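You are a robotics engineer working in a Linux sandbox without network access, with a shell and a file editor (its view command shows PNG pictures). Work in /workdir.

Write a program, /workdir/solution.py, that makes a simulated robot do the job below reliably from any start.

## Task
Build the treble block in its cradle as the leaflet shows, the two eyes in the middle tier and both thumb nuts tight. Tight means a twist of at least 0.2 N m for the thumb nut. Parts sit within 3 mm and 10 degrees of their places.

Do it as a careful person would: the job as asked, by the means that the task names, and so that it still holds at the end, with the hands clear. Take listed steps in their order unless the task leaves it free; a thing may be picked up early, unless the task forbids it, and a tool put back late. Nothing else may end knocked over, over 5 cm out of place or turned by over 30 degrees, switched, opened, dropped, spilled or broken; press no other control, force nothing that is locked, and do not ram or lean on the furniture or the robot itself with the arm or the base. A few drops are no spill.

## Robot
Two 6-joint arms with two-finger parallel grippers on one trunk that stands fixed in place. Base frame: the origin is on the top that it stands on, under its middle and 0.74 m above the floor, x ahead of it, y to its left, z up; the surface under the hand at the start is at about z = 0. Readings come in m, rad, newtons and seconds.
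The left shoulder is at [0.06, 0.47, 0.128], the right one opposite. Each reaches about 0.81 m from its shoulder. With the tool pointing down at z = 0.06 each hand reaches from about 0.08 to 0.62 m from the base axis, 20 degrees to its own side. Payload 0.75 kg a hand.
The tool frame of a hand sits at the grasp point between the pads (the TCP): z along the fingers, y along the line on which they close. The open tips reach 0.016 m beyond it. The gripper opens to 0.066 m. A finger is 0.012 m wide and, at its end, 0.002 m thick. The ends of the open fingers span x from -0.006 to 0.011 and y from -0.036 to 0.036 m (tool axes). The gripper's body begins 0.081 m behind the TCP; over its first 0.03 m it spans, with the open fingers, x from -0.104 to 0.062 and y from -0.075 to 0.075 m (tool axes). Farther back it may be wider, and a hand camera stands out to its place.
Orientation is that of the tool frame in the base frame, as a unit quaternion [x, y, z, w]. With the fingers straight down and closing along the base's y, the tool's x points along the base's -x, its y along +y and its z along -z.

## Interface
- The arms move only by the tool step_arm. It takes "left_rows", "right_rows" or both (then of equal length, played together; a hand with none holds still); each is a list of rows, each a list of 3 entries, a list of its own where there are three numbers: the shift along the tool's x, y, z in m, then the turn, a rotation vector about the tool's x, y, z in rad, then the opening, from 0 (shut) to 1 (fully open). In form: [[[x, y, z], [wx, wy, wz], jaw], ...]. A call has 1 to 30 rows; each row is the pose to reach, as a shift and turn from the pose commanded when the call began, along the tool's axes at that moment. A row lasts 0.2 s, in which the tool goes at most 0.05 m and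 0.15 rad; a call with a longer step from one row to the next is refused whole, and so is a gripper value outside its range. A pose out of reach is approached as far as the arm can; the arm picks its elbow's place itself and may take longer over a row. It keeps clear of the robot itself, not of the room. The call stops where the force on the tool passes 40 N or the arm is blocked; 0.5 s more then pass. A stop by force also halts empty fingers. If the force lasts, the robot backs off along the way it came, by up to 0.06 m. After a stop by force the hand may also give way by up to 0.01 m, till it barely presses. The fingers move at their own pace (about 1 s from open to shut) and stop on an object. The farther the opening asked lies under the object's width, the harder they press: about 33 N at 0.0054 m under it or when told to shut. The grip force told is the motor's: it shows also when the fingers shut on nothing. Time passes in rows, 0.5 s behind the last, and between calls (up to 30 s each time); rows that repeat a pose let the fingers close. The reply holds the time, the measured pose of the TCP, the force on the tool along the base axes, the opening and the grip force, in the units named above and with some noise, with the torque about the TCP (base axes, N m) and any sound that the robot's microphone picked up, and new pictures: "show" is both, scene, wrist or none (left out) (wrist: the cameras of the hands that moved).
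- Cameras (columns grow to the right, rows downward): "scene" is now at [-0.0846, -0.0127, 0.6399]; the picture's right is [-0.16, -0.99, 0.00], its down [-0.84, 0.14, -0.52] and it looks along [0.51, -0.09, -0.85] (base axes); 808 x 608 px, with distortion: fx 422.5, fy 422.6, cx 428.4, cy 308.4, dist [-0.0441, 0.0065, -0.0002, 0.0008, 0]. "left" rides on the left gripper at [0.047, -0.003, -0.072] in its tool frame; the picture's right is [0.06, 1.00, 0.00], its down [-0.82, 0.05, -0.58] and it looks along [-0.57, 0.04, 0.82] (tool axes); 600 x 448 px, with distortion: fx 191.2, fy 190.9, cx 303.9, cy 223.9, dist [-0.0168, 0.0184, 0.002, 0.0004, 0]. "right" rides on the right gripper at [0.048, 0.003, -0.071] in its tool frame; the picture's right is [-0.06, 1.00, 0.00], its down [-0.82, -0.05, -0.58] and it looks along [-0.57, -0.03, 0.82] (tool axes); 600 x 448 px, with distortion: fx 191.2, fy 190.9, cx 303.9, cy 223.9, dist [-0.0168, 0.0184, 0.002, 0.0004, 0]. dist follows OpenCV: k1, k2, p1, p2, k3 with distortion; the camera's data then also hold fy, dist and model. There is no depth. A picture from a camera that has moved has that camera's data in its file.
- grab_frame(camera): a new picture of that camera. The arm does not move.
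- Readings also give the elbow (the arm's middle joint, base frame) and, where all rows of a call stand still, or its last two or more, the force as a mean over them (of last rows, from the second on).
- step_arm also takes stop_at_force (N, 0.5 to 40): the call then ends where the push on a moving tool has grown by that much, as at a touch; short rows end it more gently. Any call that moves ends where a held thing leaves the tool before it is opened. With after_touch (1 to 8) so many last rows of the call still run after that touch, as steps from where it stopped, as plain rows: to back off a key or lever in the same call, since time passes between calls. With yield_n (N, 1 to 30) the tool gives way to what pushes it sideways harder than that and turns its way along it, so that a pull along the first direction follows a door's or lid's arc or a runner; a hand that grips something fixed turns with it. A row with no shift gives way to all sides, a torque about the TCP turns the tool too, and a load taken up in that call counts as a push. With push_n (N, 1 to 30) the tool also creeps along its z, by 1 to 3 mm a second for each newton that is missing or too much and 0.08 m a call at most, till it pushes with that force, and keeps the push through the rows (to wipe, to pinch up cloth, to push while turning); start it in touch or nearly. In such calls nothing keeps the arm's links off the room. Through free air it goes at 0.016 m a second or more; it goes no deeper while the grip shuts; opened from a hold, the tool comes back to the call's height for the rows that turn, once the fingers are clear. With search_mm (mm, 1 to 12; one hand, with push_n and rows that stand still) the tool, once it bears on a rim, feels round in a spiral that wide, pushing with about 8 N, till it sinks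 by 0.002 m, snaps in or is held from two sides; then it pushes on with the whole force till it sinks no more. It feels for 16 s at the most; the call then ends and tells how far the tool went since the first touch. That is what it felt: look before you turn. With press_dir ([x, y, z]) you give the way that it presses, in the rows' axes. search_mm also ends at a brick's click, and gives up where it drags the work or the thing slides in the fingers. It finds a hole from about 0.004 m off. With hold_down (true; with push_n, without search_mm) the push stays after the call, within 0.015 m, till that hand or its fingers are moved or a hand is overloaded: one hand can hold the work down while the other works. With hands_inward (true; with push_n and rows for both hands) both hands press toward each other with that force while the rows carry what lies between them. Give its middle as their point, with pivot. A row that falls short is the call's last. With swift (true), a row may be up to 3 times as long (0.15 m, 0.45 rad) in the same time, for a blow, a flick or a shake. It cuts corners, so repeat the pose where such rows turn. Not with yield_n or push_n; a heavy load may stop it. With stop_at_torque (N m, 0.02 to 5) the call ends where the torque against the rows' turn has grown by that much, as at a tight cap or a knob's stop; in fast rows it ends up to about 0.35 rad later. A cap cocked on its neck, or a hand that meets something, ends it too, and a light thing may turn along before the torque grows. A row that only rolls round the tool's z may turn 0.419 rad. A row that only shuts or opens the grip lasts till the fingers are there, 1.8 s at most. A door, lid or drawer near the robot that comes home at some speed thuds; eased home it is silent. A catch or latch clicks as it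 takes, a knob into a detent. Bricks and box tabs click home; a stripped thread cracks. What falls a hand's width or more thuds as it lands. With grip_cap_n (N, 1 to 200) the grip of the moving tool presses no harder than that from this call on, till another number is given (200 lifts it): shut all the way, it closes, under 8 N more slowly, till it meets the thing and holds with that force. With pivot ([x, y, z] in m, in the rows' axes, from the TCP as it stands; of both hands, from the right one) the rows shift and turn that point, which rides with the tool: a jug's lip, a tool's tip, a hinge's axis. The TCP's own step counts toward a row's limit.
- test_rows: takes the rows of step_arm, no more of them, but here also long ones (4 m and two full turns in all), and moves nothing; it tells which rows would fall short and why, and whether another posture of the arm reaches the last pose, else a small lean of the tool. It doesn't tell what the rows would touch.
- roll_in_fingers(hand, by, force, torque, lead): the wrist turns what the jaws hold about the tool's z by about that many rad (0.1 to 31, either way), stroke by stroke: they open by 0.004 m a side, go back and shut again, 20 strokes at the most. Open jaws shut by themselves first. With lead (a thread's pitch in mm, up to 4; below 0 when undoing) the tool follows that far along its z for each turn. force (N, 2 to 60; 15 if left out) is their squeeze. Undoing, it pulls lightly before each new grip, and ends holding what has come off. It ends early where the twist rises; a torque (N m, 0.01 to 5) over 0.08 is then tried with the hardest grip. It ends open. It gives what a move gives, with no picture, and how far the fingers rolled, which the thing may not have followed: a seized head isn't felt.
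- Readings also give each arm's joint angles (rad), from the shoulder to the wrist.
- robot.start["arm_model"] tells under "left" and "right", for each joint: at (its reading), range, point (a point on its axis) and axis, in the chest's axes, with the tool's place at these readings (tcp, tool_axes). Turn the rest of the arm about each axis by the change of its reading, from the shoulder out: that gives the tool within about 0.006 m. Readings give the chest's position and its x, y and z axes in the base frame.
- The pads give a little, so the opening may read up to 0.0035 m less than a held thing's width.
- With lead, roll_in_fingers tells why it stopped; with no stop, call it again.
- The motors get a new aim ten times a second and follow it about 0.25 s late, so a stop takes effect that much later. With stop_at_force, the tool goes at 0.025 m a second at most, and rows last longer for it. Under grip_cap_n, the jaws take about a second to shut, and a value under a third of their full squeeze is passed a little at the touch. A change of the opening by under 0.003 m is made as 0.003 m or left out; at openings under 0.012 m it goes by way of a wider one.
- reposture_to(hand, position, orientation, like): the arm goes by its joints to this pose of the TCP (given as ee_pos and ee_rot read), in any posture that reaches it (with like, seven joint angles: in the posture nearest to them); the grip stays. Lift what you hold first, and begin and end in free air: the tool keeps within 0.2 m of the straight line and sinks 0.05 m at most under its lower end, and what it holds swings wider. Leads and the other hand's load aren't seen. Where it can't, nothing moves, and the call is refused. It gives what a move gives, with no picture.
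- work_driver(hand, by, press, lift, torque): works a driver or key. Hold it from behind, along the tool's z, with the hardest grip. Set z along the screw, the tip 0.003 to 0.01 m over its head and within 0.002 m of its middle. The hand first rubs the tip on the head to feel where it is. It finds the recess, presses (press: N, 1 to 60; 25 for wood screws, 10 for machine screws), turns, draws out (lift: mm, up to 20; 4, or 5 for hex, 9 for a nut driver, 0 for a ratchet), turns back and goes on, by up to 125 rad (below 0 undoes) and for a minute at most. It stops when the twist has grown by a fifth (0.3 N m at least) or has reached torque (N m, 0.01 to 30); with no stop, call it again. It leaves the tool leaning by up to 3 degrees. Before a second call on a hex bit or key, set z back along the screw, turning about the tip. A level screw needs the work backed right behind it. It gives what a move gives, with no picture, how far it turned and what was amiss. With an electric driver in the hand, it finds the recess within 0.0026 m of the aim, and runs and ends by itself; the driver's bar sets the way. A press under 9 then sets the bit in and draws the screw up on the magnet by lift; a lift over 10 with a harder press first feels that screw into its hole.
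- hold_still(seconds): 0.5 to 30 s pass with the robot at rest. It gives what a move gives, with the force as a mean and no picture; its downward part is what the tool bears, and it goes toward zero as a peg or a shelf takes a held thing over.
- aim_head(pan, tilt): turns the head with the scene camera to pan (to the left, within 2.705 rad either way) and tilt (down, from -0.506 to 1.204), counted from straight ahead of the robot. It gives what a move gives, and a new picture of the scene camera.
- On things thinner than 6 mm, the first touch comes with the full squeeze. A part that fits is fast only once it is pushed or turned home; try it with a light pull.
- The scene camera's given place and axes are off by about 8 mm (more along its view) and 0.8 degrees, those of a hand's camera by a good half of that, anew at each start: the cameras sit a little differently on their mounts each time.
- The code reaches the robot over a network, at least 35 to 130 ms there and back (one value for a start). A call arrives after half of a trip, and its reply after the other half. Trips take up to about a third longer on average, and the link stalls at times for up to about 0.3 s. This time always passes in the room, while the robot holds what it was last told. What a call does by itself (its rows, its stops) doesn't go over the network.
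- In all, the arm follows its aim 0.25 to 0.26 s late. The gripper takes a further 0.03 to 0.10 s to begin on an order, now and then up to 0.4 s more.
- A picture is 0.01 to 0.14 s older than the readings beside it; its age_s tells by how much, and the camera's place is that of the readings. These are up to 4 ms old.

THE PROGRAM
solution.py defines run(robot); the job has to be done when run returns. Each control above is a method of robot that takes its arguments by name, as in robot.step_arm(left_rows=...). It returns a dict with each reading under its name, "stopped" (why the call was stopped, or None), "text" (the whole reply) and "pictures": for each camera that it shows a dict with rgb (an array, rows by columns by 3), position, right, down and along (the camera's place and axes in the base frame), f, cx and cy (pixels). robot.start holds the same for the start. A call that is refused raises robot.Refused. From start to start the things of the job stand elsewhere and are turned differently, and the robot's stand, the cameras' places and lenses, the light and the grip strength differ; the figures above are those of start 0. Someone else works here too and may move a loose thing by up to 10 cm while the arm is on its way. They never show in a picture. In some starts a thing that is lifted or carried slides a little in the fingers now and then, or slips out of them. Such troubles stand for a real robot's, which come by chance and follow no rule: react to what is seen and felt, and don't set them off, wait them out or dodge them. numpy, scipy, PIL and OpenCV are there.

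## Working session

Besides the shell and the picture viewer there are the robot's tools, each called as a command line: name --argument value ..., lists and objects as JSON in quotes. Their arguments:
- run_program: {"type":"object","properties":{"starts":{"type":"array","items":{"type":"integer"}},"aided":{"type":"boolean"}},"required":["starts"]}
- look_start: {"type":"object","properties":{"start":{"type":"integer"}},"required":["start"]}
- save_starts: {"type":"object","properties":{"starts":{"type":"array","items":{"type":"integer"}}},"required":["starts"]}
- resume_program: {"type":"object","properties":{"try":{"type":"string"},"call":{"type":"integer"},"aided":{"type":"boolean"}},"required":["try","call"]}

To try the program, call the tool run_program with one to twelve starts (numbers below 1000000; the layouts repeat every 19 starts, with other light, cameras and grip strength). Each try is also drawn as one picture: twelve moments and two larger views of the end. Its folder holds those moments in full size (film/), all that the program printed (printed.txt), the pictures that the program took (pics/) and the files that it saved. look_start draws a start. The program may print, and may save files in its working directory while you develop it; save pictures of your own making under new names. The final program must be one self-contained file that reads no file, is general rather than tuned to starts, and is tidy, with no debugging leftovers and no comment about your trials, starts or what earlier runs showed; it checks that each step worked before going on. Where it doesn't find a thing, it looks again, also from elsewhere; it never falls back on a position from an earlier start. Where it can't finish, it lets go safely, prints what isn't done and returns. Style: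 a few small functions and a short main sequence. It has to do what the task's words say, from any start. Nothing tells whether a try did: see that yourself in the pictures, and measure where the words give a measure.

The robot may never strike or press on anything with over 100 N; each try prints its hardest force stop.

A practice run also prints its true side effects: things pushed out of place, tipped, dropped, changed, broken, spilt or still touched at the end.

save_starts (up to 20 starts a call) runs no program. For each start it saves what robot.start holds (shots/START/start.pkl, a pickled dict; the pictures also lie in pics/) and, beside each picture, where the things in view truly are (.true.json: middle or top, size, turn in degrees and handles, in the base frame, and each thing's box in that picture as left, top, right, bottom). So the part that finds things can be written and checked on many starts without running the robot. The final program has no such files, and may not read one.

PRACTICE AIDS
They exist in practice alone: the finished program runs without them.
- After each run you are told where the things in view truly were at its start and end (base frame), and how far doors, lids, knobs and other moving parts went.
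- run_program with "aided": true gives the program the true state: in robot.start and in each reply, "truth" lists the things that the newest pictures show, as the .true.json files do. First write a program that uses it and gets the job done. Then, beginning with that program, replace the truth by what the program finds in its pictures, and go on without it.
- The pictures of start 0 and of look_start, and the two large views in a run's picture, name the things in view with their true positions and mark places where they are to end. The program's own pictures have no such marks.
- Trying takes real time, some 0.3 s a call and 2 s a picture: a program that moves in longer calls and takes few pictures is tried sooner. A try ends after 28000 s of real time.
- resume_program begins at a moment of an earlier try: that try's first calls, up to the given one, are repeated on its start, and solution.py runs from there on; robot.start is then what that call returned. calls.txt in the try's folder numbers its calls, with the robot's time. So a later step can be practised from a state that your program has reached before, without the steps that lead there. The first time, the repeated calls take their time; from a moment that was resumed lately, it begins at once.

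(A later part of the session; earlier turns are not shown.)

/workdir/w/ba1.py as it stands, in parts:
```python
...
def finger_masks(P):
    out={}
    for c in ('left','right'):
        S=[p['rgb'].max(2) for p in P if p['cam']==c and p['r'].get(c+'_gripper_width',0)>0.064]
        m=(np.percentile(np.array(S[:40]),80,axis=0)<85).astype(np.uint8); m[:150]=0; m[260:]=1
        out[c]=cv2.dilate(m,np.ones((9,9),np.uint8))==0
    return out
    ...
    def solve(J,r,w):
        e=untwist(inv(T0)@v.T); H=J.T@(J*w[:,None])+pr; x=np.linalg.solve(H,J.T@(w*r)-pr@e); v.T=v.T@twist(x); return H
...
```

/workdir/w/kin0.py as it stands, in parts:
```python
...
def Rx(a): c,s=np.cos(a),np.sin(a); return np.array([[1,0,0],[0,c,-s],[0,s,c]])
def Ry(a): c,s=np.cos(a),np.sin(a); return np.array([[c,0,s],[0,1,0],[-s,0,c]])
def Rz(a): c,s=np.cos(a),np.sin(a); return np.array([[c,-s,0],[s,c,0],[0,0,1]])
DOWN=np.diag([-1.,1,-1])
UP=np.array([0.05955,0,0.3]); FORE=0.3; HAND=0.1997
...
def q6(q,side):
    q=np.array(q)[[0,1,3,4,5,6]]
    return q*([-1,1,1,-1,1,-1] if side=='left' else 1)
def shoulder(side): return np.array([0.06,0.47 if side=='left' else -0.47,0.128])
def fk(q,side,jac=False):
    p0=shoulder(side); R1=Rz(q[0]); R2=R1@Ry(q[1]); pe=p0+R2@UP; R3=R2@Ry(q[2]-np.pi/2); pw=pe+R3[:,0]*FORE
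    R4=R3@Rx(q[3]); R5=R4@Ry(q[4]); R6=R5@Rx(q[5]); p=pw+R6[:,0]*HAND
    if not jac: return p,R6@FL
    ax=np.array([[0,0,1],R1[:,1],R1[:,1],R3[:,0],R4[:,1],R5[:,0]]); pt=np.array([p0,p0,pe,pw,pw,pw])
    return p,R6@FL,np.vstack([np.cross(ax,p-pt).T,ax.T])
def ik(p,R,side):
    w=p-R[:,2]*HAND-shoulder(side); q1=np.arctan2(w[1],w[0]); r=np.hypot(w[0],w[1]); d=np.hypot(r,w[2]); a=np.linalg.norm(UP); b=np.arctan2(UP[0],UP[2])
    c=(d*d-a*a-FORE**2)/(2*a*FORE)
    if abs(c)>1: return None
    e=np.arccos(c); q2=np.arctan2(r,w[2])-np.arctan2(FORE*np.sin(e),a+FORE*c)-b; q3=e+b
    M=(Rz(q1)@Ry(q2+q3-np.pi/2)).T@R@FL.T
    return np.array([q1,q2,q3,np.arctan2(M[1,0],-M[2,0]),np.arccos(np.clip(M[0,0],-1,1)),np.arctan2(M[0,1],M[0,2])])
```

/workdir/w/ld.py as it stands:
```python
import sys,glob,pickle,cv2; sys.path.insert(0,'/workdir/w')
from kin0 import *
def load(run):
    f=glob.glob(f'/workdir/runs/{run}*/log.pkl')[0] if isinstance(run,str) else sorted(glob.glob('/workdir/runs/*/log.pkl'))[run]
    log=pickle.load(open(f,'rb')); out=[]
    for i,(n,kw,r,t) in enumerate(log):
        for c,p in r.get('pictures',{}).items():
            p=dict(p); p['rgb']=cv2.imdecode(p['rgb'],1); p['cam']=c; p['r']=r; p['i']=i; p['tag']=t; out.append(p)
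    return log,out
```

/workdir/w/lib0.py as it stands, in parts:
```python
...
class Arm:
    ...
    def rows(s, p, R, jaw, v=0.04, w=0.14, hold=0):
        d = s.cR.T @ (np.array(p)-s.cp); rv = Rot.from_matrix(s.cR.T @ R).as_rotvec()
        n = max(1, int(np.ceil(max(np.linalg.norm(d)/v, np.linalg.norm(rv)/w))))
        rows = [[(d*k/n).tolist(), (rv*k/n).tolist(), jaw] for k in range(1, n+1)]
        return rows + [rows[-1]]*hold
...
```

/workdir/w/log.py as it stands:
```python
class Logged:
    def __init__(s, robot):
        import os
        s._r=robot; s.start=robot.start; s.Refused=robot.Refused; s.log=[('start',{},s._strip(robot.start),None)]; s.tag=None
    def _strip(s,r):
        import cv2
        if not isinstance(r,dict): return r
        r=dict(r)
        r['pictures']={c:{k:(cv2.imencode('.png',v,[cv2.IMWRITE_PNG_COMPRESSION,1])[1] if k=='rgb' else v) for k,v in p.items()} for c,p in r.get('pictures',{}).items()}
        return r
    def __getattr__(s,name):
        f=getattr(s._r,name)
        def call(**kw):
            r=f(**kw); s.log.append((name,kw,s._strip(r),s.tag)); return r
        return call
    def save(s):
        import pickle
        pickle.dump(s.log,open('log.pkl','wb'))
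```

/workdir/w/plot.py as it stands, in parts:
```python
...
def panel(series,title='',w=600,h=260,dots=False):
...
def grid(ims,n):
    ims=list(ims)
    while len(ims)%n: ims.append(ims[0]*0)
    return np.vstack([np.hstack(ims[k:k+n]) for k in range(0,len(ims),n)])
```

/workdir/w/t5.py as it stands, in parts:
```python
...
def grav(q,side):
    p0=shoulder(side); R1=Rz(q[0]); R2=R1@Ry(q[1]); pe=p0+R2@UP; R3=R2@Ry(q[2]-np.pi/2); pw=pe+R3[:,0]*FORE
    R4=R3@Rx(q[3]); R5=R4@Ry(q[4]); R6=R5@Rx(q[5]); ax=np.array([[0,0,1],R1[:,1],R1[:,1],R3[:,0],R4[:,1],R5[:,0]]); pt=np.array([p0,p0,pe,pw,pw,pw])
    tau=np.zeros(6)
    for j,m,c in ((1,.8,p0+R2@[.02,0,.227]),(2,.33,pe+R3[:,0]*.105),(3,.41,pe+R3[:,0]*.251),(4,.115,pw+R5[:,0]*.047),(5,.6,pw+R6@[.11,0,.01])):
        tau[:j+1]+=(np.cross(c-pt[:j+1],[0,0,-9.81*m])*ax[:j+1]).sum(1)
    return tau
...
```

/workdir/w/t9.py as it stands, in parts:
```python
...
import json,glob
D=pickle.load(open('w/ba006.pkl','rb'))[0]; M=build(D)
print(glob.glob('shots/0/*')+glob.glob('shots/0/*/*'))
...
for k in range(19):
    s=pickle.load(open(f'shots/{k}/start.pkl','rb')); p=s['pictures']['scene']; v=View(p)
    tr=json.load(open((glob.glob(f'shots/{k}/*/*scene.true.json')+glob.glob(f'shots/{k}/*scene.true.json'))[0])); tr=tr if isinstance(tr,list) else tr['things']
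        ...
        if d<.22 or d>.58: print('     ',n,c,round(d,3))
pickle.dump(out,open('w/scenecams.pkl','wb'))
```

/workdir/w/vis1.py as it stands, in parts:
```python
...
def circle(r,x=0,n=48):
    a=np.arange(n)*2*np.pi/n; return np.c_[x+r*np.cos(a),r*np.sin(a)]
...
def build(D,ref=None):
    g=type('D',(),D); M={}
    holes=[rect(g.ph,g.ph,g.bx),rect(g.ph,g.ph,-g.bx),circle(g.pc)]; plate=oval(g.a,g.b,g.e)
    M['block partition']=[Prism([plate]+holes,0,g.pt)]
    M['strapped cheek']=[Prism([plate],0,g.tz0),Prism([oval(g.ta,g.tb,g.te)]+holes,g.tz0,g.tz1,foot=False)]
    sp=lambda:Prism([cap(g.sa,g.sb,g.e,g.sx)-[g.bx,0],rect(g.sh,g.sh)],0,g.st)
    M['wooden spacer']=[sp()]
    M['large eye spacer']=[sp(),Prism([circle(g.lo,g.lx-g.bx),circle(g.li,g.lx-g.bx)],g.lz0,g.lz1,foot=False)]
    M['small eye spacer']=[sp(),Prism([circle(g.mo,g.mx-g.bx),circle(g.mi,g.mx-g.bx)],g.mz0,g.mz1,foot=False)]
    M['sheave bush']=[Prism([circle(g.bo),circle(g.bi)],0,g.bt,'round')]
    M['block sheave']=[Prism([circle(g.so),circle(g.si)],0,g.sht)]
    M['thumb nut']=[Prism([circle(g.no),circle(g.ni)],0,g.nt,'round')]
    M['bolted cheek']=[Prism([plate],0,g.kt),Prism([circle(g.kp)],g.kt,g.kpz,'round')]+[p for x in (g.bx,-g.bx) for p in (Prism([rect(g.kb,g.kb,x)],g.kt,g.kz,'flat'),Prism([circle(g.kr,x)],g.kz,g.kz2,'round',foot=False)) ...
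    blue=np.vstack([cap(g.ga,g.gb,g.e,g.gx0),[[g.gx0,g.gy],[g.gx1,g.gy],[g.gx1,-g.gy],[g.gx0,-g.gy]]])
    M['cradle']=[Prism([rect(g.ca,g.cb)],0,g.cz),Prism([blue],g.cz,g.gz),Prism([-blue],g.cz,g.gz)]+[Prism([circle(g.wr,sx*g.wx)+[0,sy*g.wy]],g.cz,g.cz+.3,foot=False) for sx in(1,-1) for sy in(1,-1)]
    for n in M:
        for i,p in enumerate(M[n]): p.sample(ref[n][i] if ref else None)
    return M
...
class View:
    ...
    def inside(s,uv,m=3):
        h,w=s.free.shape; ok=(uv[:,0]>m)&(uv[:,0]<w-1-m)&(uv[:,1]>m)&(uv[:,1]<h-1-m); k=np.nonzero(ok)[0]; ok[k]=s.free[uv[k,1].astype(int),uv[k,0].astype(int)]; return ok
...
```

```bash
cd /workdir
cat > w/t10.py <<'E'
from ba1 import *
D=pickle.load(open('w/ba006.pkl','rb'))[0]; M=build(D); SC=pickle.load(open('w/scenecams.pkl','rb'))
def sil(v,m,Tcb,S=4):
    h,w=v.img.shape[:2]; out=[]
    for p in m:
        l=p.loops[0]; P=np.vstack([np.c_[l,np.full(len(l),z)] for z in (p.z0,p.z1)]); uv=v.px(app(Tcb,P)); a=np.zeros((h,w),np.uint8)
        cv2.fillConvexPoly(a,cv2.convexHull(np.round(uv*16).astype(np.int32)),1,shift=4)
        for l in p.loops[1:]: cv2.fillConvexPoly(a,cv2.convexHull(np.round(v.px(app(Tcb,np.c_[l,np.full(len(l),p.z1)]))*16).astype(np.int32)),0,shift=4)
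        out.append(cv2.erode(a,np.ones((3,3),np.uint8))>0)
    return out
def feats(v):
    L=np.log(cv2.GaussianBlur(v.img,(0,0),.6)+8); h,w=L.shape[:2]
    x,y=np.meshgrid(np.arange(.1,.6,.01),np.arange(-.5,.5,.01)); Pc=app(inv(v.T),np.c_[x.ravel(),y.ravel(),x.ravel()*0]); uv=v.px(Pc); ok=v.inside(uv)&(Pc[:,2]>.02); uv=uv[ok].astype(int)
    S=L[uv[:,1],uv[:,0]]; t=np.median(S[S[:,1]-S[:,0]>.12],0); F=L-t
    return np.dstack([F[...,0]-F[...,1],F[...,2]-F[...,1],F.mean(2)]),t
data={}
def add(v,B,tag):
    F,t=feats(v); 
    if tag=='s': print(np.exp(t)-8, t[0]-t[1],t[2]-t[1])
    for n,c,T in B:
        Tcb=inv(v.T)@T
        if Tcb[2,3]<.05 or not v.inside(v.px(Tcb[None,:3,3]),20)[0]: continue
        S=sil(v,M[n],Tcb)
        if n=='strapped cheek': parts={'strap':S[1],'plate':S[0]&~(cv2.dilate(S[1].astype(np.uint8),np.ones((7,7),np.uint8))>0)}
        elif n=='bolted cheek': parts={'post':S[1]|S[2]|S[4]}
        elif n=='block partition': parts={'plate':S[0]}
        elif n=='cradle': parts={'blue':S[1]|S[2],'board':S[0]&~S[1]&~S[2]}
        else: parts={n.replace('large ','').replace('small ',''):S[0]}
        for k,m in parts.items():
            f=F[m&v.free]
            if len(f)>5: data.setdefault((k,tag),[]).append(f[np.random.choice(len(f),40)])
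for k in range(19):
    v=View(pickle.load(open(f'shots/{k}/start.pkl','rb'))['pictures']['scene']); v.T,B=SC[k]; add(v,B,'s')
for run in ('006','007'):
    log,P=load(run); _,B,C=pickle.load(open(f'w/ba{run}.pkl','rb')); fm=finger_masks(P)
    for k in C:
        if P[k]['cam']=='scene' or C[k][2]<.5: continue
        v=View(P[k]); v.T=C[k][0]; v.free=fm[P[k]['cam']]; add(v,[(b[0],b[1],T) for b,T in B.items()],'w')
ims=[]
for k in sorted(data):
    f=np.vstack(data[k]); print(k,len(f),*[np.percentile(f[:,i],[10,50,90]).round(2) for i in range(3)])
pickle.dump(data,open('w/cols.pkl','wb'))
names=sorted({k[0] for k in data}); cols=[(200,0,0),(0,0,220),(0,150,0),(0,140,220),(180,0,180),(150,150,0),(0,0,0),(0,220,220),(128,128,128),(255,150,150),(100,255,100)]
for tag in 'sw':
  for ax in (1,2):
    im=np.full((500,800,3),255,np.uint8)
    for i,n in enumerate(names):
        cv2.putText(im,n,(5,15+15*i),0,.45,cols[i])
        if (n,tag) in data:
            f=np.vstack(data[n,tag]); f=f[np.random.choice(len(f),700)]
            for a in f: cv2.circle(im,(int(200+a[0]*450),int(120-a[ax]*(330 if ax==1 else 200))),1,cols[i],-1)
    cv2.drawMarker(im,(200,120),(0,0,0)); ims.append(im)
cv2.imwrite('w/a.png',grid(ims,2))
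E
python3 w/t10.py
```

```text
[108.3647 141.7867 134.9171] -0.2524829 -0.046947956
[133.4361 171.764  154.5096] -0.23979664 -0.1009078
[130.0309 162.7382 144.2874] -0.21265411 -0.11436224
[134.2453 168.9339 150.0974] -0.21822357 -0.11256504
[ 97.326  124.9815 112.4323] -0.23314953 -0.099122524
[119.5227 160.9159 153.2627] -0.28110695 -0.04636669
[103.5262 137.9352 127.7095] -0.26890373 -0.07264614
[130.6549 162.6285 149.0902] -0.20750093 -0.08266878
[ 98.5689 133.4288 122.5171] -0.28300476 -0.080292225
[145.0945 178.3681 153.5904] -0.19666862 -0.14265919
[102.9817 134.6667 126.7816] -0.25114632 -0.05685568
[125.2142 165.5184 159.9058] -0.26432514 -0.032880306
[151.6505 193.8276 169.3485] -0.23442698 -0.12929726
[120.2271 162.4765 152.3553] -0.2847948 -0.061205387
[111.6793 147.0466 127.4574] -0.25891066 -0.1350689
[116.8054 154.3125 143.4313] -0.26276827 -0.06939173
[121.4314 156.6311 142.3333] -0.24055672 -0.09085226
[114.3593 150.1501 139.1532] -0.25658226 -0.07207012
[117.3259 157.0496 156.1638] -0.27532816 -0.005381584
('block sheave', 's') 2280 [0.22 0.32 0.34] [-0.02  0.01  0.03] [-0.94 -0.71 -0.54]
('block sheave', 'w') 2320 [0.16 0.29 0.33] [-0.01  0.02  0.04] [-1.27 -0.71 -0.3 ]
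('blue', 'w') 4680 [0.12 0.2  0.4 ] [-0.2   0.11  0.18] [-0.47 -0.15  0.1 ]
('board', 'w') 4680 [0.34 0.39 0.41] [-0.21 -0.19 -0.14] [-0.18  0.06  0.17]
('eye spacer', 's') 1520 [0.02 0.23 0.26] [0.01 0.04 0.07] [-0.6  -0.23  0.04]
('eye spacer', 'w') 6480 [-0.02  0.21  0.25] [0.01 0.04 0.08] [-0.58 -0.13  0.37]
('plate', 's') 2280 [0.43 0.52 0.55] [-0.48 -0.42 -0.3 ] [-0.45 -0.05  0.02]
('plate', 'w') 9480 [0.39 0.49 0.52] [-0.49 -0.41 -0.19] [-0.55 -0.04  0.12]
('post', 's') 760 [0.1  0.26 0.5 ] [-0.32 -0.09  0.02] [-0.71 -0.56 -0.35]
('post', 'w') 840 [0.1  0.27 0.52] [-0.38 -0.09  0.01] [-0.75 -0.56 -0.32]
('sheave bush', 's') 2280 [0.15 0.28 0.41] [-0.41 -0.3  -0.15] [-0.97 -0.83 -0.57]
('sheave bush', 'w') 6120 [0.17 0.32 0.46] [-0.46 -0.35 -0.18] [-0.9  -0.71  0.  ]
('strap', 's') 760 [0.26 0.29 0.38] [-0.11  0.    0.04] [-0.37 -0.22  0.01]
('strap', 'w') 3360 [0.23 0.25 0.31] [-0.02  0.06  0.08] [-0.16  0.26  0.4 ]
('thumb nut', 'w') 200 [0.15 0.41 0.46] [-0.62 -0.5  -0.09] [-0.69 -0.46  0.16]
('wooden spacer', 's') 3040 [0.38 0.61 0.71] [-0.25 -0.17 -0.09] [-0.96 -0.55 -0.39]
('wooden spacer', 'w') 7360 [0.36 0.49 0.67] [-0.2  -0.09 -0.02] [-1.04 -0.43  0.01]
```

View /workdir/w/a.png

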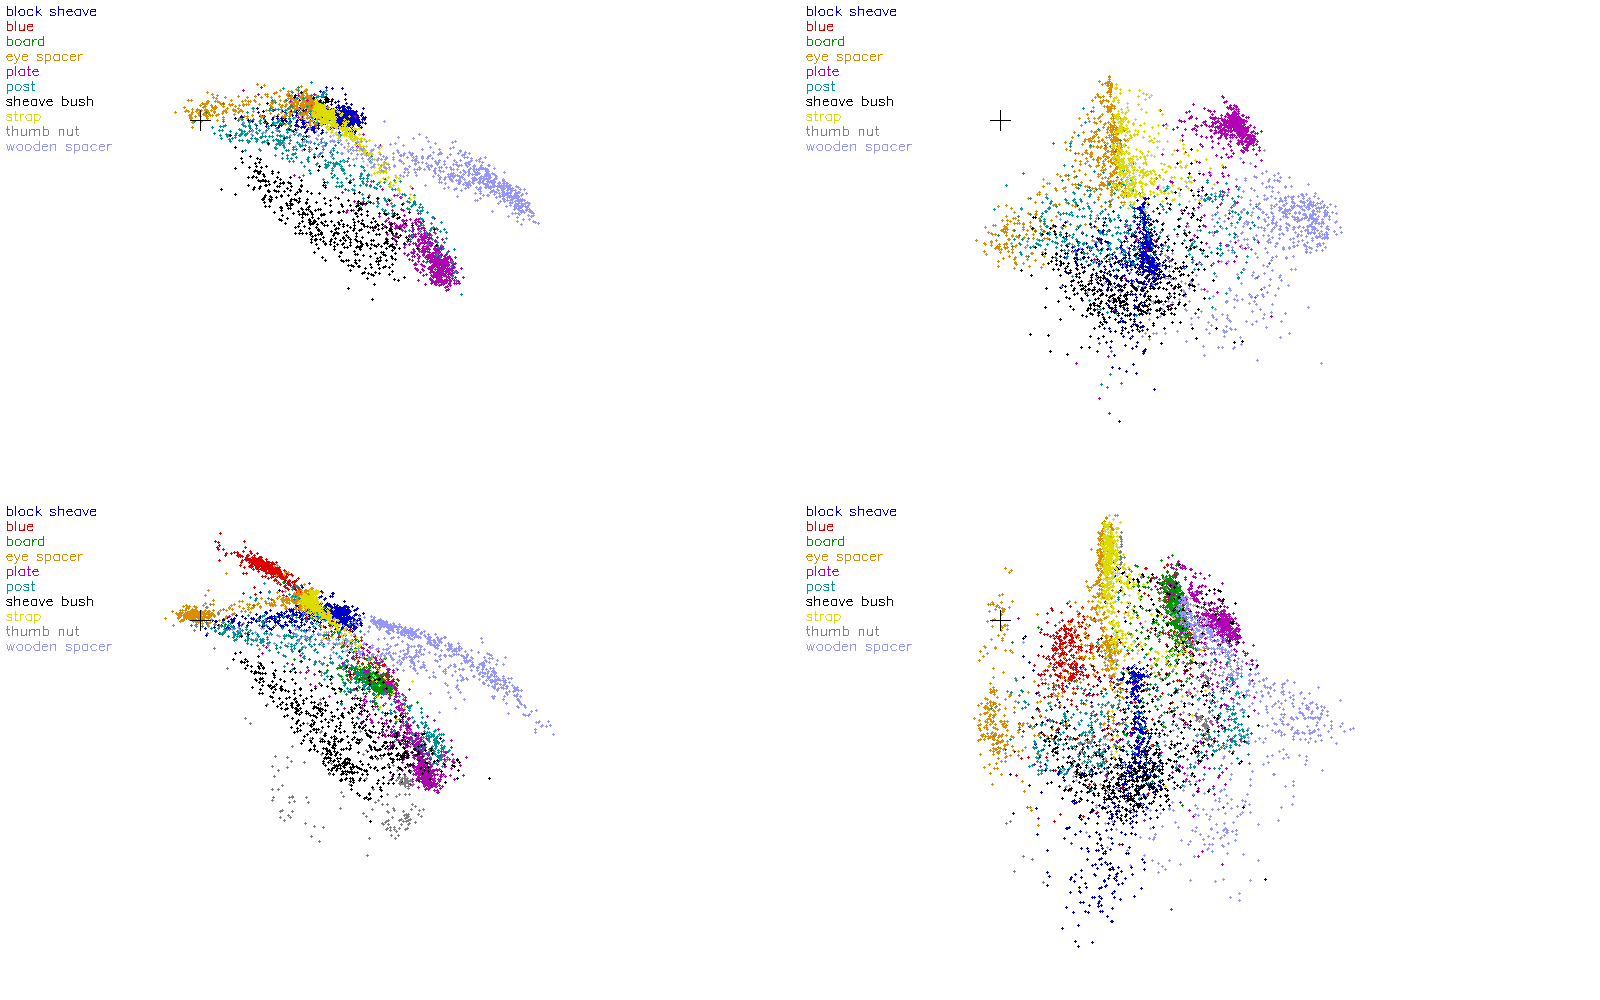

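```bash
cd /workdir; cat > w/t11.py <<'E'
from ba1 import *
exec(open('w/t5.py').read().split('for side in')[0].split("'rb'))")[1])
def loadlog(run): return pickle.load(open(glob.glob(f'/workdir/runs/{run}*/log.pkl')[0],'rb'))
ims=[]
for run in ('006','007','011'):
  log=loadlog(run)
  for side in ('left','right'):
    X=[]; prev=None
    for n,kw,r,t in log:
        if side+'_joint angles' not in r: continue
        q=q6(r[side+'_joint angles'],side)
        if n=='step_arm' and t and t[0]==side and prev is not None and 'short' not in r['text'] and not r['stopped']:
            X.append(np.r_[q-t[1],q-prev,grav(q,side),q])
        prev=q
    X=np.array(X)
    if len(X)<20: continue
    print(run,side,len(X))
    for j in range(6):
        m=abs(X[:,6+j])>.03; s=np.sign(X[m,6+j]); tau=X[m,12+j]; y=X[m,j]*1000
        A=np.c_[tau,-s,-s*abs(tau),np.ones(len(s))]; c=np.linalg.lstsq(A,y,rcond=1e-3)[0]
        print('  ',j,m.sum(),c.round(1),'res',(y-A@c).std().round(2),'tau range',tau.min().round(2),tau.max().round(2))
        if run=='007': ims.append(panel([(tau[s>0],y[s>0]),(tau[s<0],y[s<0])],f'{side} j{j}',dots=True,w=450,h=240))
cv2.imwrite('w/a.png',grid(ims,3))
E
python3 w/t11.py
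```

```text
006 left 141
   0 47 [ 0.   3.4  0.  -0.6] res 2.94 tau range 0.0 0.0
   1 103 [ 3.3 10.3  1.5  3.9] res 2.61 tau range -0.03 8.77
   2 130 [-0.8  9.7 -0.3  7.8] res 4.68 tau range 2.76 3.7
   3 67 [-4.9  1.5 31.5  0.5] res 3.34 tau range -0.34 0.33
   4 124 [-2.   4.4 -2.3  1. ] res 3.74 tau range -0.0 0.29
   5 86 [383.1   5.  486.9   1.4] res 4.46 tau range -0.01 0.01
006 right 69
   0 29 [ 0.   2.8  0.  -1.2] res 2.66 tau range 0.0 0.0
   1 62 [ 3.3 11.3  1.5  2.6] res 1.91 tau range -0.04 7.34
   2 62 [-0.6 -0.9  3.   8. ] res 2.83 tau range 2.76 3.57
   3 36 [15.7  2.6  2.9  1.8] res 3.2 tau range -0.28 0.29
   4 61 [14.3  3.8  4.6 -0.3] res 2.83 tau range 0.0 0.2
   5 46 [-253.5    3.7  247.4   -2.4] res 5.23 tau range -0.0 0.01
007 left 150
   0 76 [ 0.   2.4  0.  -0.5] res 2.15 tau range 0.0 0.0
   1 54 [3.  8.2 1.6 3.8] res 2.62 tau range 2.54 8.19
   2 88 [  4.9  26.   -5.5 -13.1] res 4.76 tau range 3.24 3.78
   3 97 [20.7  3.  -4.6  0.3] res 2.4 tau range -0.27 0.22
   4 118 [ 4.2  5.2 -1.4  2.5] res 4.09 tau range -0.13 0.39
   5 103 [-87.5   3.9   4.2   1.4] res 3.4 tau range -0.04 0.03
007 right 144
   0 78 [0.  2.8 0.  1.2] res 2.29 tau range 0.0 0.0
   1 52 [2.9 9.7 1.2 3.5] res 2.47 tau range 2.56 7.82
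   2 84 [ 2.3  3.9  1.4 -1.8] res 3.96 tau range 3.25 3.76
   3 91 [14.2  2.5 -1.6 -1.2] res 2.42 tau range -0.29 0.23
   4 116 [5.7 4.8 1.1 1.8] res 3.33 tau range -0.19 0.36
   5 101 [-74.6   4.2 -54.3   0.5] res 3.36 tau range -0.03 0.03
011 right 20
   0 4 [ 0.   3.2 -0.  -0.7] res 1.41 tau range 0.0 0.0
   1 4 [ 0.1 -3.   4.7 16.7] res 0.0 tau range 2.56 4.81
   2 4 [  49.4  -11.     2.9 -178.1] res 0.0 tau range 3.45 3.98
   3 2 [2616.9 -875.2 2616.9  875.2] res 0.0 tau range -0.34 -0.33
   4 4 [1.3 3.6 1.3 3.6] res 1.47 tau range 0.1 0.43
   5 10 [ 34.8  11.  -39.   -4.9] res 7.46 tau range -0.06 0.06
```

```bash
cd /workdir; cat > w/arm2.py <<'E'
def quat(R): return Rot.from_matrix(R).as_quat().tolist()
def rv(R): return Rot.from_matrix(R).as_rotvec()
def pose_for(yaw,lean=0,side_lean=0): return Rz(yaw)@Ry(-lean)@Rx(side_lean)@DOWN
def grav(q,side):
    p0=shoulder(side); R1=Rz(q[0]); R2=R1@Ry(q[1]); pe=p0+R2@UP; R3=R2@Ry(q[2]-np.pi/2); pw=pe+R3[:,0]*FORE
    R4=R3@Rx(q[3]); R5=R4@Ry(q[4]); R6=R5@Rx(q[5]); ax=np.array([[0,0,1],R1[:,1],R1[:,1],R3[:,0],R4[:,1],R5[:,0]]); pt=np.array([p0,p0,pe,pw,pw,pw])
    tau=np.zeros(6)
    for j,m,c in ((1,.8,p0+R2@[.02,0,.227]),(2,.33,pe+R3[:,0]*.105),(3,.41,pe+R3[:,0]*.251),(4,.115,pw+R5[:,0]*.047),(5,.6,pw+R6@[.11,0,.01])):
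        tau[:j+1]+=(np.cross(c-pt[:j+1],[0,0,-9.81*m])*ax[:j+1]).sum(1)
    return tau
class Arm:
    def __init__(s, robot, side):
        s.robot, s.side = robot, side; s.jaw=1.0; s.take(robot.start); s.sync(s.q); s.trim=np.zeros((2,6))
    def sync(s,q):
        p,R=fk(q,s.side); s.take(s.robot.reposture_to(hand=s.side,position=p.tolist(),orientation=quat(R))); s.qc=q.copy()
    def take(s, r):
        s.r=r; q = q6(r[s.side+'_joint angles'],s.side); s.p=np.array(r[s.side+'_ee_pos']); s.w=r[s.side+'_gripper_width']
        p,R,J=fk(q,s.side,True); R2=Rz(q[0])@Ry(q[1]); pe=R2@UP; Je=np.zeros((3,6)); Je[:,0]=np.cross([0,0,1],pe); Je[:,1]=np.cross(R2[:,1],pe)
        A=np.vstack([J[:3],Je]); e=np.r_[s.p-p,r[s.side+'_elbow']-pe-shoulder(s.side)]
        s.q=q+np.linalg.solve(A.T@A+np.eye(6)*.02,A.T@e)
    def cmd(s,q,sg):
        t=grav(q,s.side); sag=t*[0,3.1,1.8,17,7,0]+[0,3.7,0,0,1.5,0]; half=np.array([2.7,9.5+1.45*abs(t[1]),8,2.5,4.6,4])
        return q-sag*1e-3+sg*half*1e-3+(s.trim[0]*(1-sg)+s.trim[1]*(1+sg))/2
    def play(s,path,**kw):
        cp,cR=fk(s.qc,s.side); rows=[]; fine=[s.qc]
        for q in path:
            b=fine[-1]; (p0,R0),(p1,R1)=fk(b,s.side),fk(q,s.side); n=max(1,int(np.ceil(max(np.linalg.norm(p1-p0)/.046,np.linalg.norm(rv(R0.T@R1))/.14))))
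            fine+=[b+(q-b)*k/n for k in range(1,n+1)]
        path=fine[1:]
        while len(path)>30: s.play(path[:30]); path=path[30:]; cp,cR=fk(s.qc,s.side)
        for q in path:
            p,R=fk(q,s.side); rows.append([(cR.T@(p-cp)).tolist(),rv(cR.T@R).tolist(),s.jaw])
        s.qc=path[-1].copy(); s.robot.tag=(s.side,s.qc.copy())
        r=s.robot.step_arm(**{s.side+'_rows':rows},**kw); s.take(r)
        if 'reach' in r['text'] or 'short' in r['text'] or r['stopped']:
            print([l for l in r['text'].split('\n') if 'reach' in l or 'short' in l or 'stop' in l]); s.sync(s.q)
        return r
    def follow(s,qs,hold=2,gain=0,centre=True,dead=3e-4,**kw):
        path=[]; at=s.q.copy(); sg=np.zeros(6)
        for q in qs:
            m=abs(q-at)>dead; new=np.where(m,np.sign(q-at),sg)
            if (new!=sg).any(): path.append(s.cmd(at,new))
            sg=new; at=np.where(m,q,at); path.append(s.cmd(q,sg))
        path+=[path[-1]]*hold+([s.cmd(qs[-1],sg*0)] if centre else [])
        r=s.play(path,**kw); e=qs[-1]-s.q
        for j in range(6):
            if sg[j]: s.trim[int(sg[j]>0),j]+=gain*e[j]
        s.sg=sg; s.e=e
        return r
    def goq(s,q,**kw):
        n=int(np.ceil(max(1,abs(q-s.q)@[.7,.7,.5,.2,.2,0]/.04,abs(q-s.q).sum()/.15)))
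        return s.follow([s.q+(q-s.q)*k/n for k in range(1,n+1)],**kw)
    def park(s):
        sg=1 if s.side=='right' else -1
        s.goq(np.array([-0.1*sg,-0.3,1.6,0,1.7,0]))
E
cat w/kin0.py w/log.py w/arm2.py > solution.py; cat >> solution.py <<'E'
def run(robot):
    robot=Logged(robot)
    try: main(robot)
    finally: robot.save()
def main(robot):
    rng=np.random.default_rng(1); out=[]
    A={s:Arm(robot,s) for s in ('left','right')}
    for a in A.values(): a.park()
    a=A['right']; Z=np.array([0,0,1.])
    for trial in range(12):
        R=pose_for(rng.uniform(.5,1.5),rng.uniform(.25,.5)); p=np.r_[.39,-.04,0.14]+rng.normal(size=3)*[.003,.02,0]
        Q=lambda dz:ik(p+Z*dz,R,'right'); err=lambda dz:(a.p-p-Z*dz)*1000
        a.goq(Q(.03)+rng.normal(size=6)*.05)
        if trial%2==0:
            sgn=np.where(Q(0)>Q(.02),1,-1); top=Q(.02)-sgn*.006
            for k in range(7):
                a.follow([top,top]+[top+(Q(0)-top)*f for f in (.3,.6,.8,.93,1)],gain=max(.4,1/(k+1))); print('redo',k,err(0).round(2),(a.e*1000).round(1))
        else:
            a.follow([Q(.02)]*3+[Q(.02*f) for f in (.7,.4,.2,.07,0)],gain=.7); print('first',err(0).round(2),(a.e*1000).round(1))
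            for k in range(6):
                J=fk(a.q,'right',True)[2]; dq=np.r_[np.linalg.solve(J[:3,:3],p-a.p),0,0,0]
                a.follow([a.q+dq],gain=.4); print('nudge',k,err(0).round(2),(dq*1000).round(1),(a.e*1000).round(1))
        e0=err(0); z=0
        for z1 in (-.006,-.02,-.035,-.06,-.085):
            off=a.q-Q(z) if z==0 else off; a.follow([Q(zz)+off for zz in np.linspace(z,z1,5)[1:]]); z=z1; print('   down',z,(err(z)-e0).round(2),(a.e*1000).round(1))
        a.goq(Q(.02))
E
```

```text
(no output)
```

run_program --starts '[4]'

```text
start 4: the program ran to its end; ended at 431 s after 174 calls; force stops 0; side effects: none; picture: runs/013_start4/film.png
truly, at the start (base frame, m): bolted cheek middle [0.453, 0.21, 0.054], turned 56.0 degrees; wooden spacer middle [0.219, 0.405, 0.009], turned 115.0 degrees; wooden spacer middle [0.235, -0.009, 0.009], turned 28.0 degrees; sheave bush middle [0.111, 0.096, 0.008], turned 167.0 degrees; block sheave middle [0.303, 0.24, 0.008], turned 20.0 degrees; block partition middle [0.198, 0.13, 0.005], turned -67.0 degrees; large eye spacer middle [0.486, 0.346, 0.009], turned 142.0 degrees; small eye spacer middle [0.504, 0.462, 0.009], turned -20.0 degrees; sheave bush middle [0.491, 0.104, 0.008], turned 79.0 degrees; block sheave middle [0.378, -0.187, 0.008], turned -102.0 degrees; block partition middle [0.172, -0.271, 0.005], turned -127.0 degrees; wooden spacer middle [0.367, 0.486, 0.009], turned 50.0 degrees; wooden spacer middle [0.109, 0.276, 0.009], turned 144.0 degrees; sheave bush middle [0.444, -0.163, 0.008], turned 140.0 degrees; block sheave middle [0.373, -0.078, 0.008], turned -128.0 degrees; strapped cheek middle [0.333, 0.367, 0.007], turned 6.0 degrees
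truly, at the end (base frame, m): bolted cheek middle [0.453, 0.21, 0.054], turned 56.0 degrees; wooden spacer middle [0.219, 0.405, 0.009], turned 115.0 degrees; wooden spacer middle [0.235, -0.009, 0.009], turned 28.0 degrees; sheave bush middle [0.111, 0.096, 0.008], turned 167.0 degrees; block sheave middle [0.303, 0.24, 0.008], turned 20.0 degrees; block partition middle [0.198, 0.13, 0.005], turned -67.0 degrees; large eye spacer middle [0.486, 0.346, 0.009], turned 142.0 degrees; small eye spacer middle [0.504, 0.462, 0.009], turned -20.0 degrees; sheave bush middle [0.491, 0.104, 0.008], turned 79.0 degrees; block sheave middle [0.378, -0.187, 0.008], turned -102.0 degrees; block partition middle [0.172, -0.271, 0.005], turned -127.0 degrees; wooden spacer middle [0.367, 0.486, 0.009], turned 50.0 degrees; wooden spacer middle [0.109, 0.276, 0.009], turned 144.0 degrees; sheave bush middle [0.444, -0.163, 0.008], turned 140.0 degrees; block sheave middle [0.434, -0.108, 0.008], turned -128.0 degrees; strapped cheek middle [0.333, 0.367, 0.007], turned 6.0 degrees
1.   0.8]
nudge 0 [-0.39  0.21  0.  ] [-1.1  1.6 -3.4  0.   0.   0. ] [ 0.1  1.6 -3.4 -3.4  3.9  3. ]
nudge 1 [ 0.11 -0.09  0.3 ] [-0.8  0.2 -0.3  0.   0.   0. ] [ 0.2  0.1  0.8  0.2 -0.6  2. ]
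nudge 2 [0.51 0.41 0.6 ] [0.3 0.5 0.  0.  0.  0. ] [ 0.2  0.6  0.2 -0.1  3.1  0. ]
nudge 3 [0.61 0.91 0.8 ] [ 0.2 -0.7  2.7  0.   0.   0. ] [ 0.5 -0.3  1.6 -2.8  3.9  0. ]
nudge 4 [-0.69  0.11 -0.1 ] [-0.2 -1.6  4.6  0.   0.   0. ] [ 0.2  1.7 -3.2 -3.3  2.   0. ]
nudge 5 [-0.09  0.31 -0.4 ] [-1.1  0.7 -1.4  0.   0.   0. ] [ 0.7 -1.   0.1 -3.9  0.7  3. ]
   down -0.006 [0.5 1.  0.3] [-0.7 -2.8  4.3 -0.5  1.2 -0.3]
   down -0.02 [ 0.2 -0.7  0.5] [-0.3  2.1 -2.3  2.6  1.8  1.2]
   down -0.035 [-0.1 -1.6 -0.5] [ 1.2 -1.8  1.9  0.4 -7.8  4.1]
   down -0.06 [0.6 0.  1. ] [-0.2 -0.9  3.9  1.6 -1.8  0.5]
   down -0.085 [ 0.6 -0.8  1. ] [-0.6  1.4 -0.   3.8  0.2 -1. ]
redo 0 [-0.13 -0.14  0.3 ] [ 1.   1.2 -0.3 -3.4 -0.8  3.8]
redo 1 [ 1.07  1.26 -2.1 ] [ 0.2 -7.8  6.   0.5  1.   0.8]
redo 2 [0.17 0.46 0.7 ] [-0.8  0.7  0.3  1.4  2.  -4.2]
redo 3 [ 0.27 -0.04  1.1 ] [-0.4  0.6  2.2  2.1 -1.6 -4.2]
redo 4 [-0.23  0.56  0.7 ] [-1.2  0.3  1.3  0.9  0.4 -1.2]
redo 5 [0.17 0.26 0.5 ] [-0.   2.1 -3.   0.8  5.4 -3.2]
redo 6 [-0.73 -0.24 -0.9 ] [-1.2  0.6 -4.   1.   1.6 -1.2]
   down -0.006 [-0.7 -0.9 -0.6] [ 0.1  1.8 -3.9 -1.  -1.6  2.6]
   down -0.02 [0.9 0.6 0.6] [-0.1 -0.1  1.9  2.3  2.2  5.8]
   down -0.035 [ 0.3 -0.4  0.3] [ 1.7  1.3 -0.9 -1.4  0.5 -0.4]
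   down -0.06 [ 0.3 -1.1 -0.3] [ 0.1 -0.1 -0.6  3.8 -2.4 -2. ]
   down -0.085 [ 0.5 -0.2  0.1] [ 1.  -1.2  2.8 -0.2 -2.3  5.9]
first [-0.45 -0.16 -1.2 ] [-0.3 -1.  -1.5 -0.1 -0.9  4.2]
nudge 0 [ 1.25 -0.66 -0.3 ] [-0.5 -0.8 -2.   0.   0.   0. ] [ 2.9 -0.9 -0.3 -1.9  2.   5. ]
nudge 1 [ 0.45 -1.66 -0.1 ] [ 2.4 -1.   0.8  0.   0.   0. ] [ 2.3  3.9 -6.3  0.1  0.2  0. ]
nudge 2 [-0.65 -0.06  0.1 ] [ 2.3  3.1 -5.3  0.   0.   0. ] [-0.5  1.4 -2.  -0.9 -0.1 -2. ]
nudge 3 [-0.65  0.14  2.7 ] [-0.8  1.4 -2.   0.   0.   0. ] [-0.9  1.7  5.7 -0.1 -7.1  0. ]
nudge 4 [ 0.35 -0.06  2.5 ] [-1.   5.2 -0.9  0.   0.   0. ] [ 0.6  4.3  0.3 -0.8  0.4  5. ]
nudge 5 [-0.05 -0.16  0.2 ] [0.5 3.6 1.  0.  0.  0. ] [ 0.8 -0.6  2.2 -1.4 -3.7  0. ]
   down -0.006 [0.2 0.4 0. ] [-0.2 -1.1  0.6 -0.6  2.7 -2.1]
   down -0.02 [-0.1  0.2  0. ] [-0.1  2.5 -5.1 -1.5  6.   1.9]
   down -0.035 [ 0.  -0.3  0. ] [-0.1  2.4 -4.6  0.7  3.7  0.6]
   down -0.06 [1.1 0.6 0.4] [ 0.3 -1.2  2.1  1.   3.1 -1.3]
   down -0.085 [-0.2  0.8  0.3] [-0.3 -1.9  3.9 -3.2 -2.6  3.6]
```

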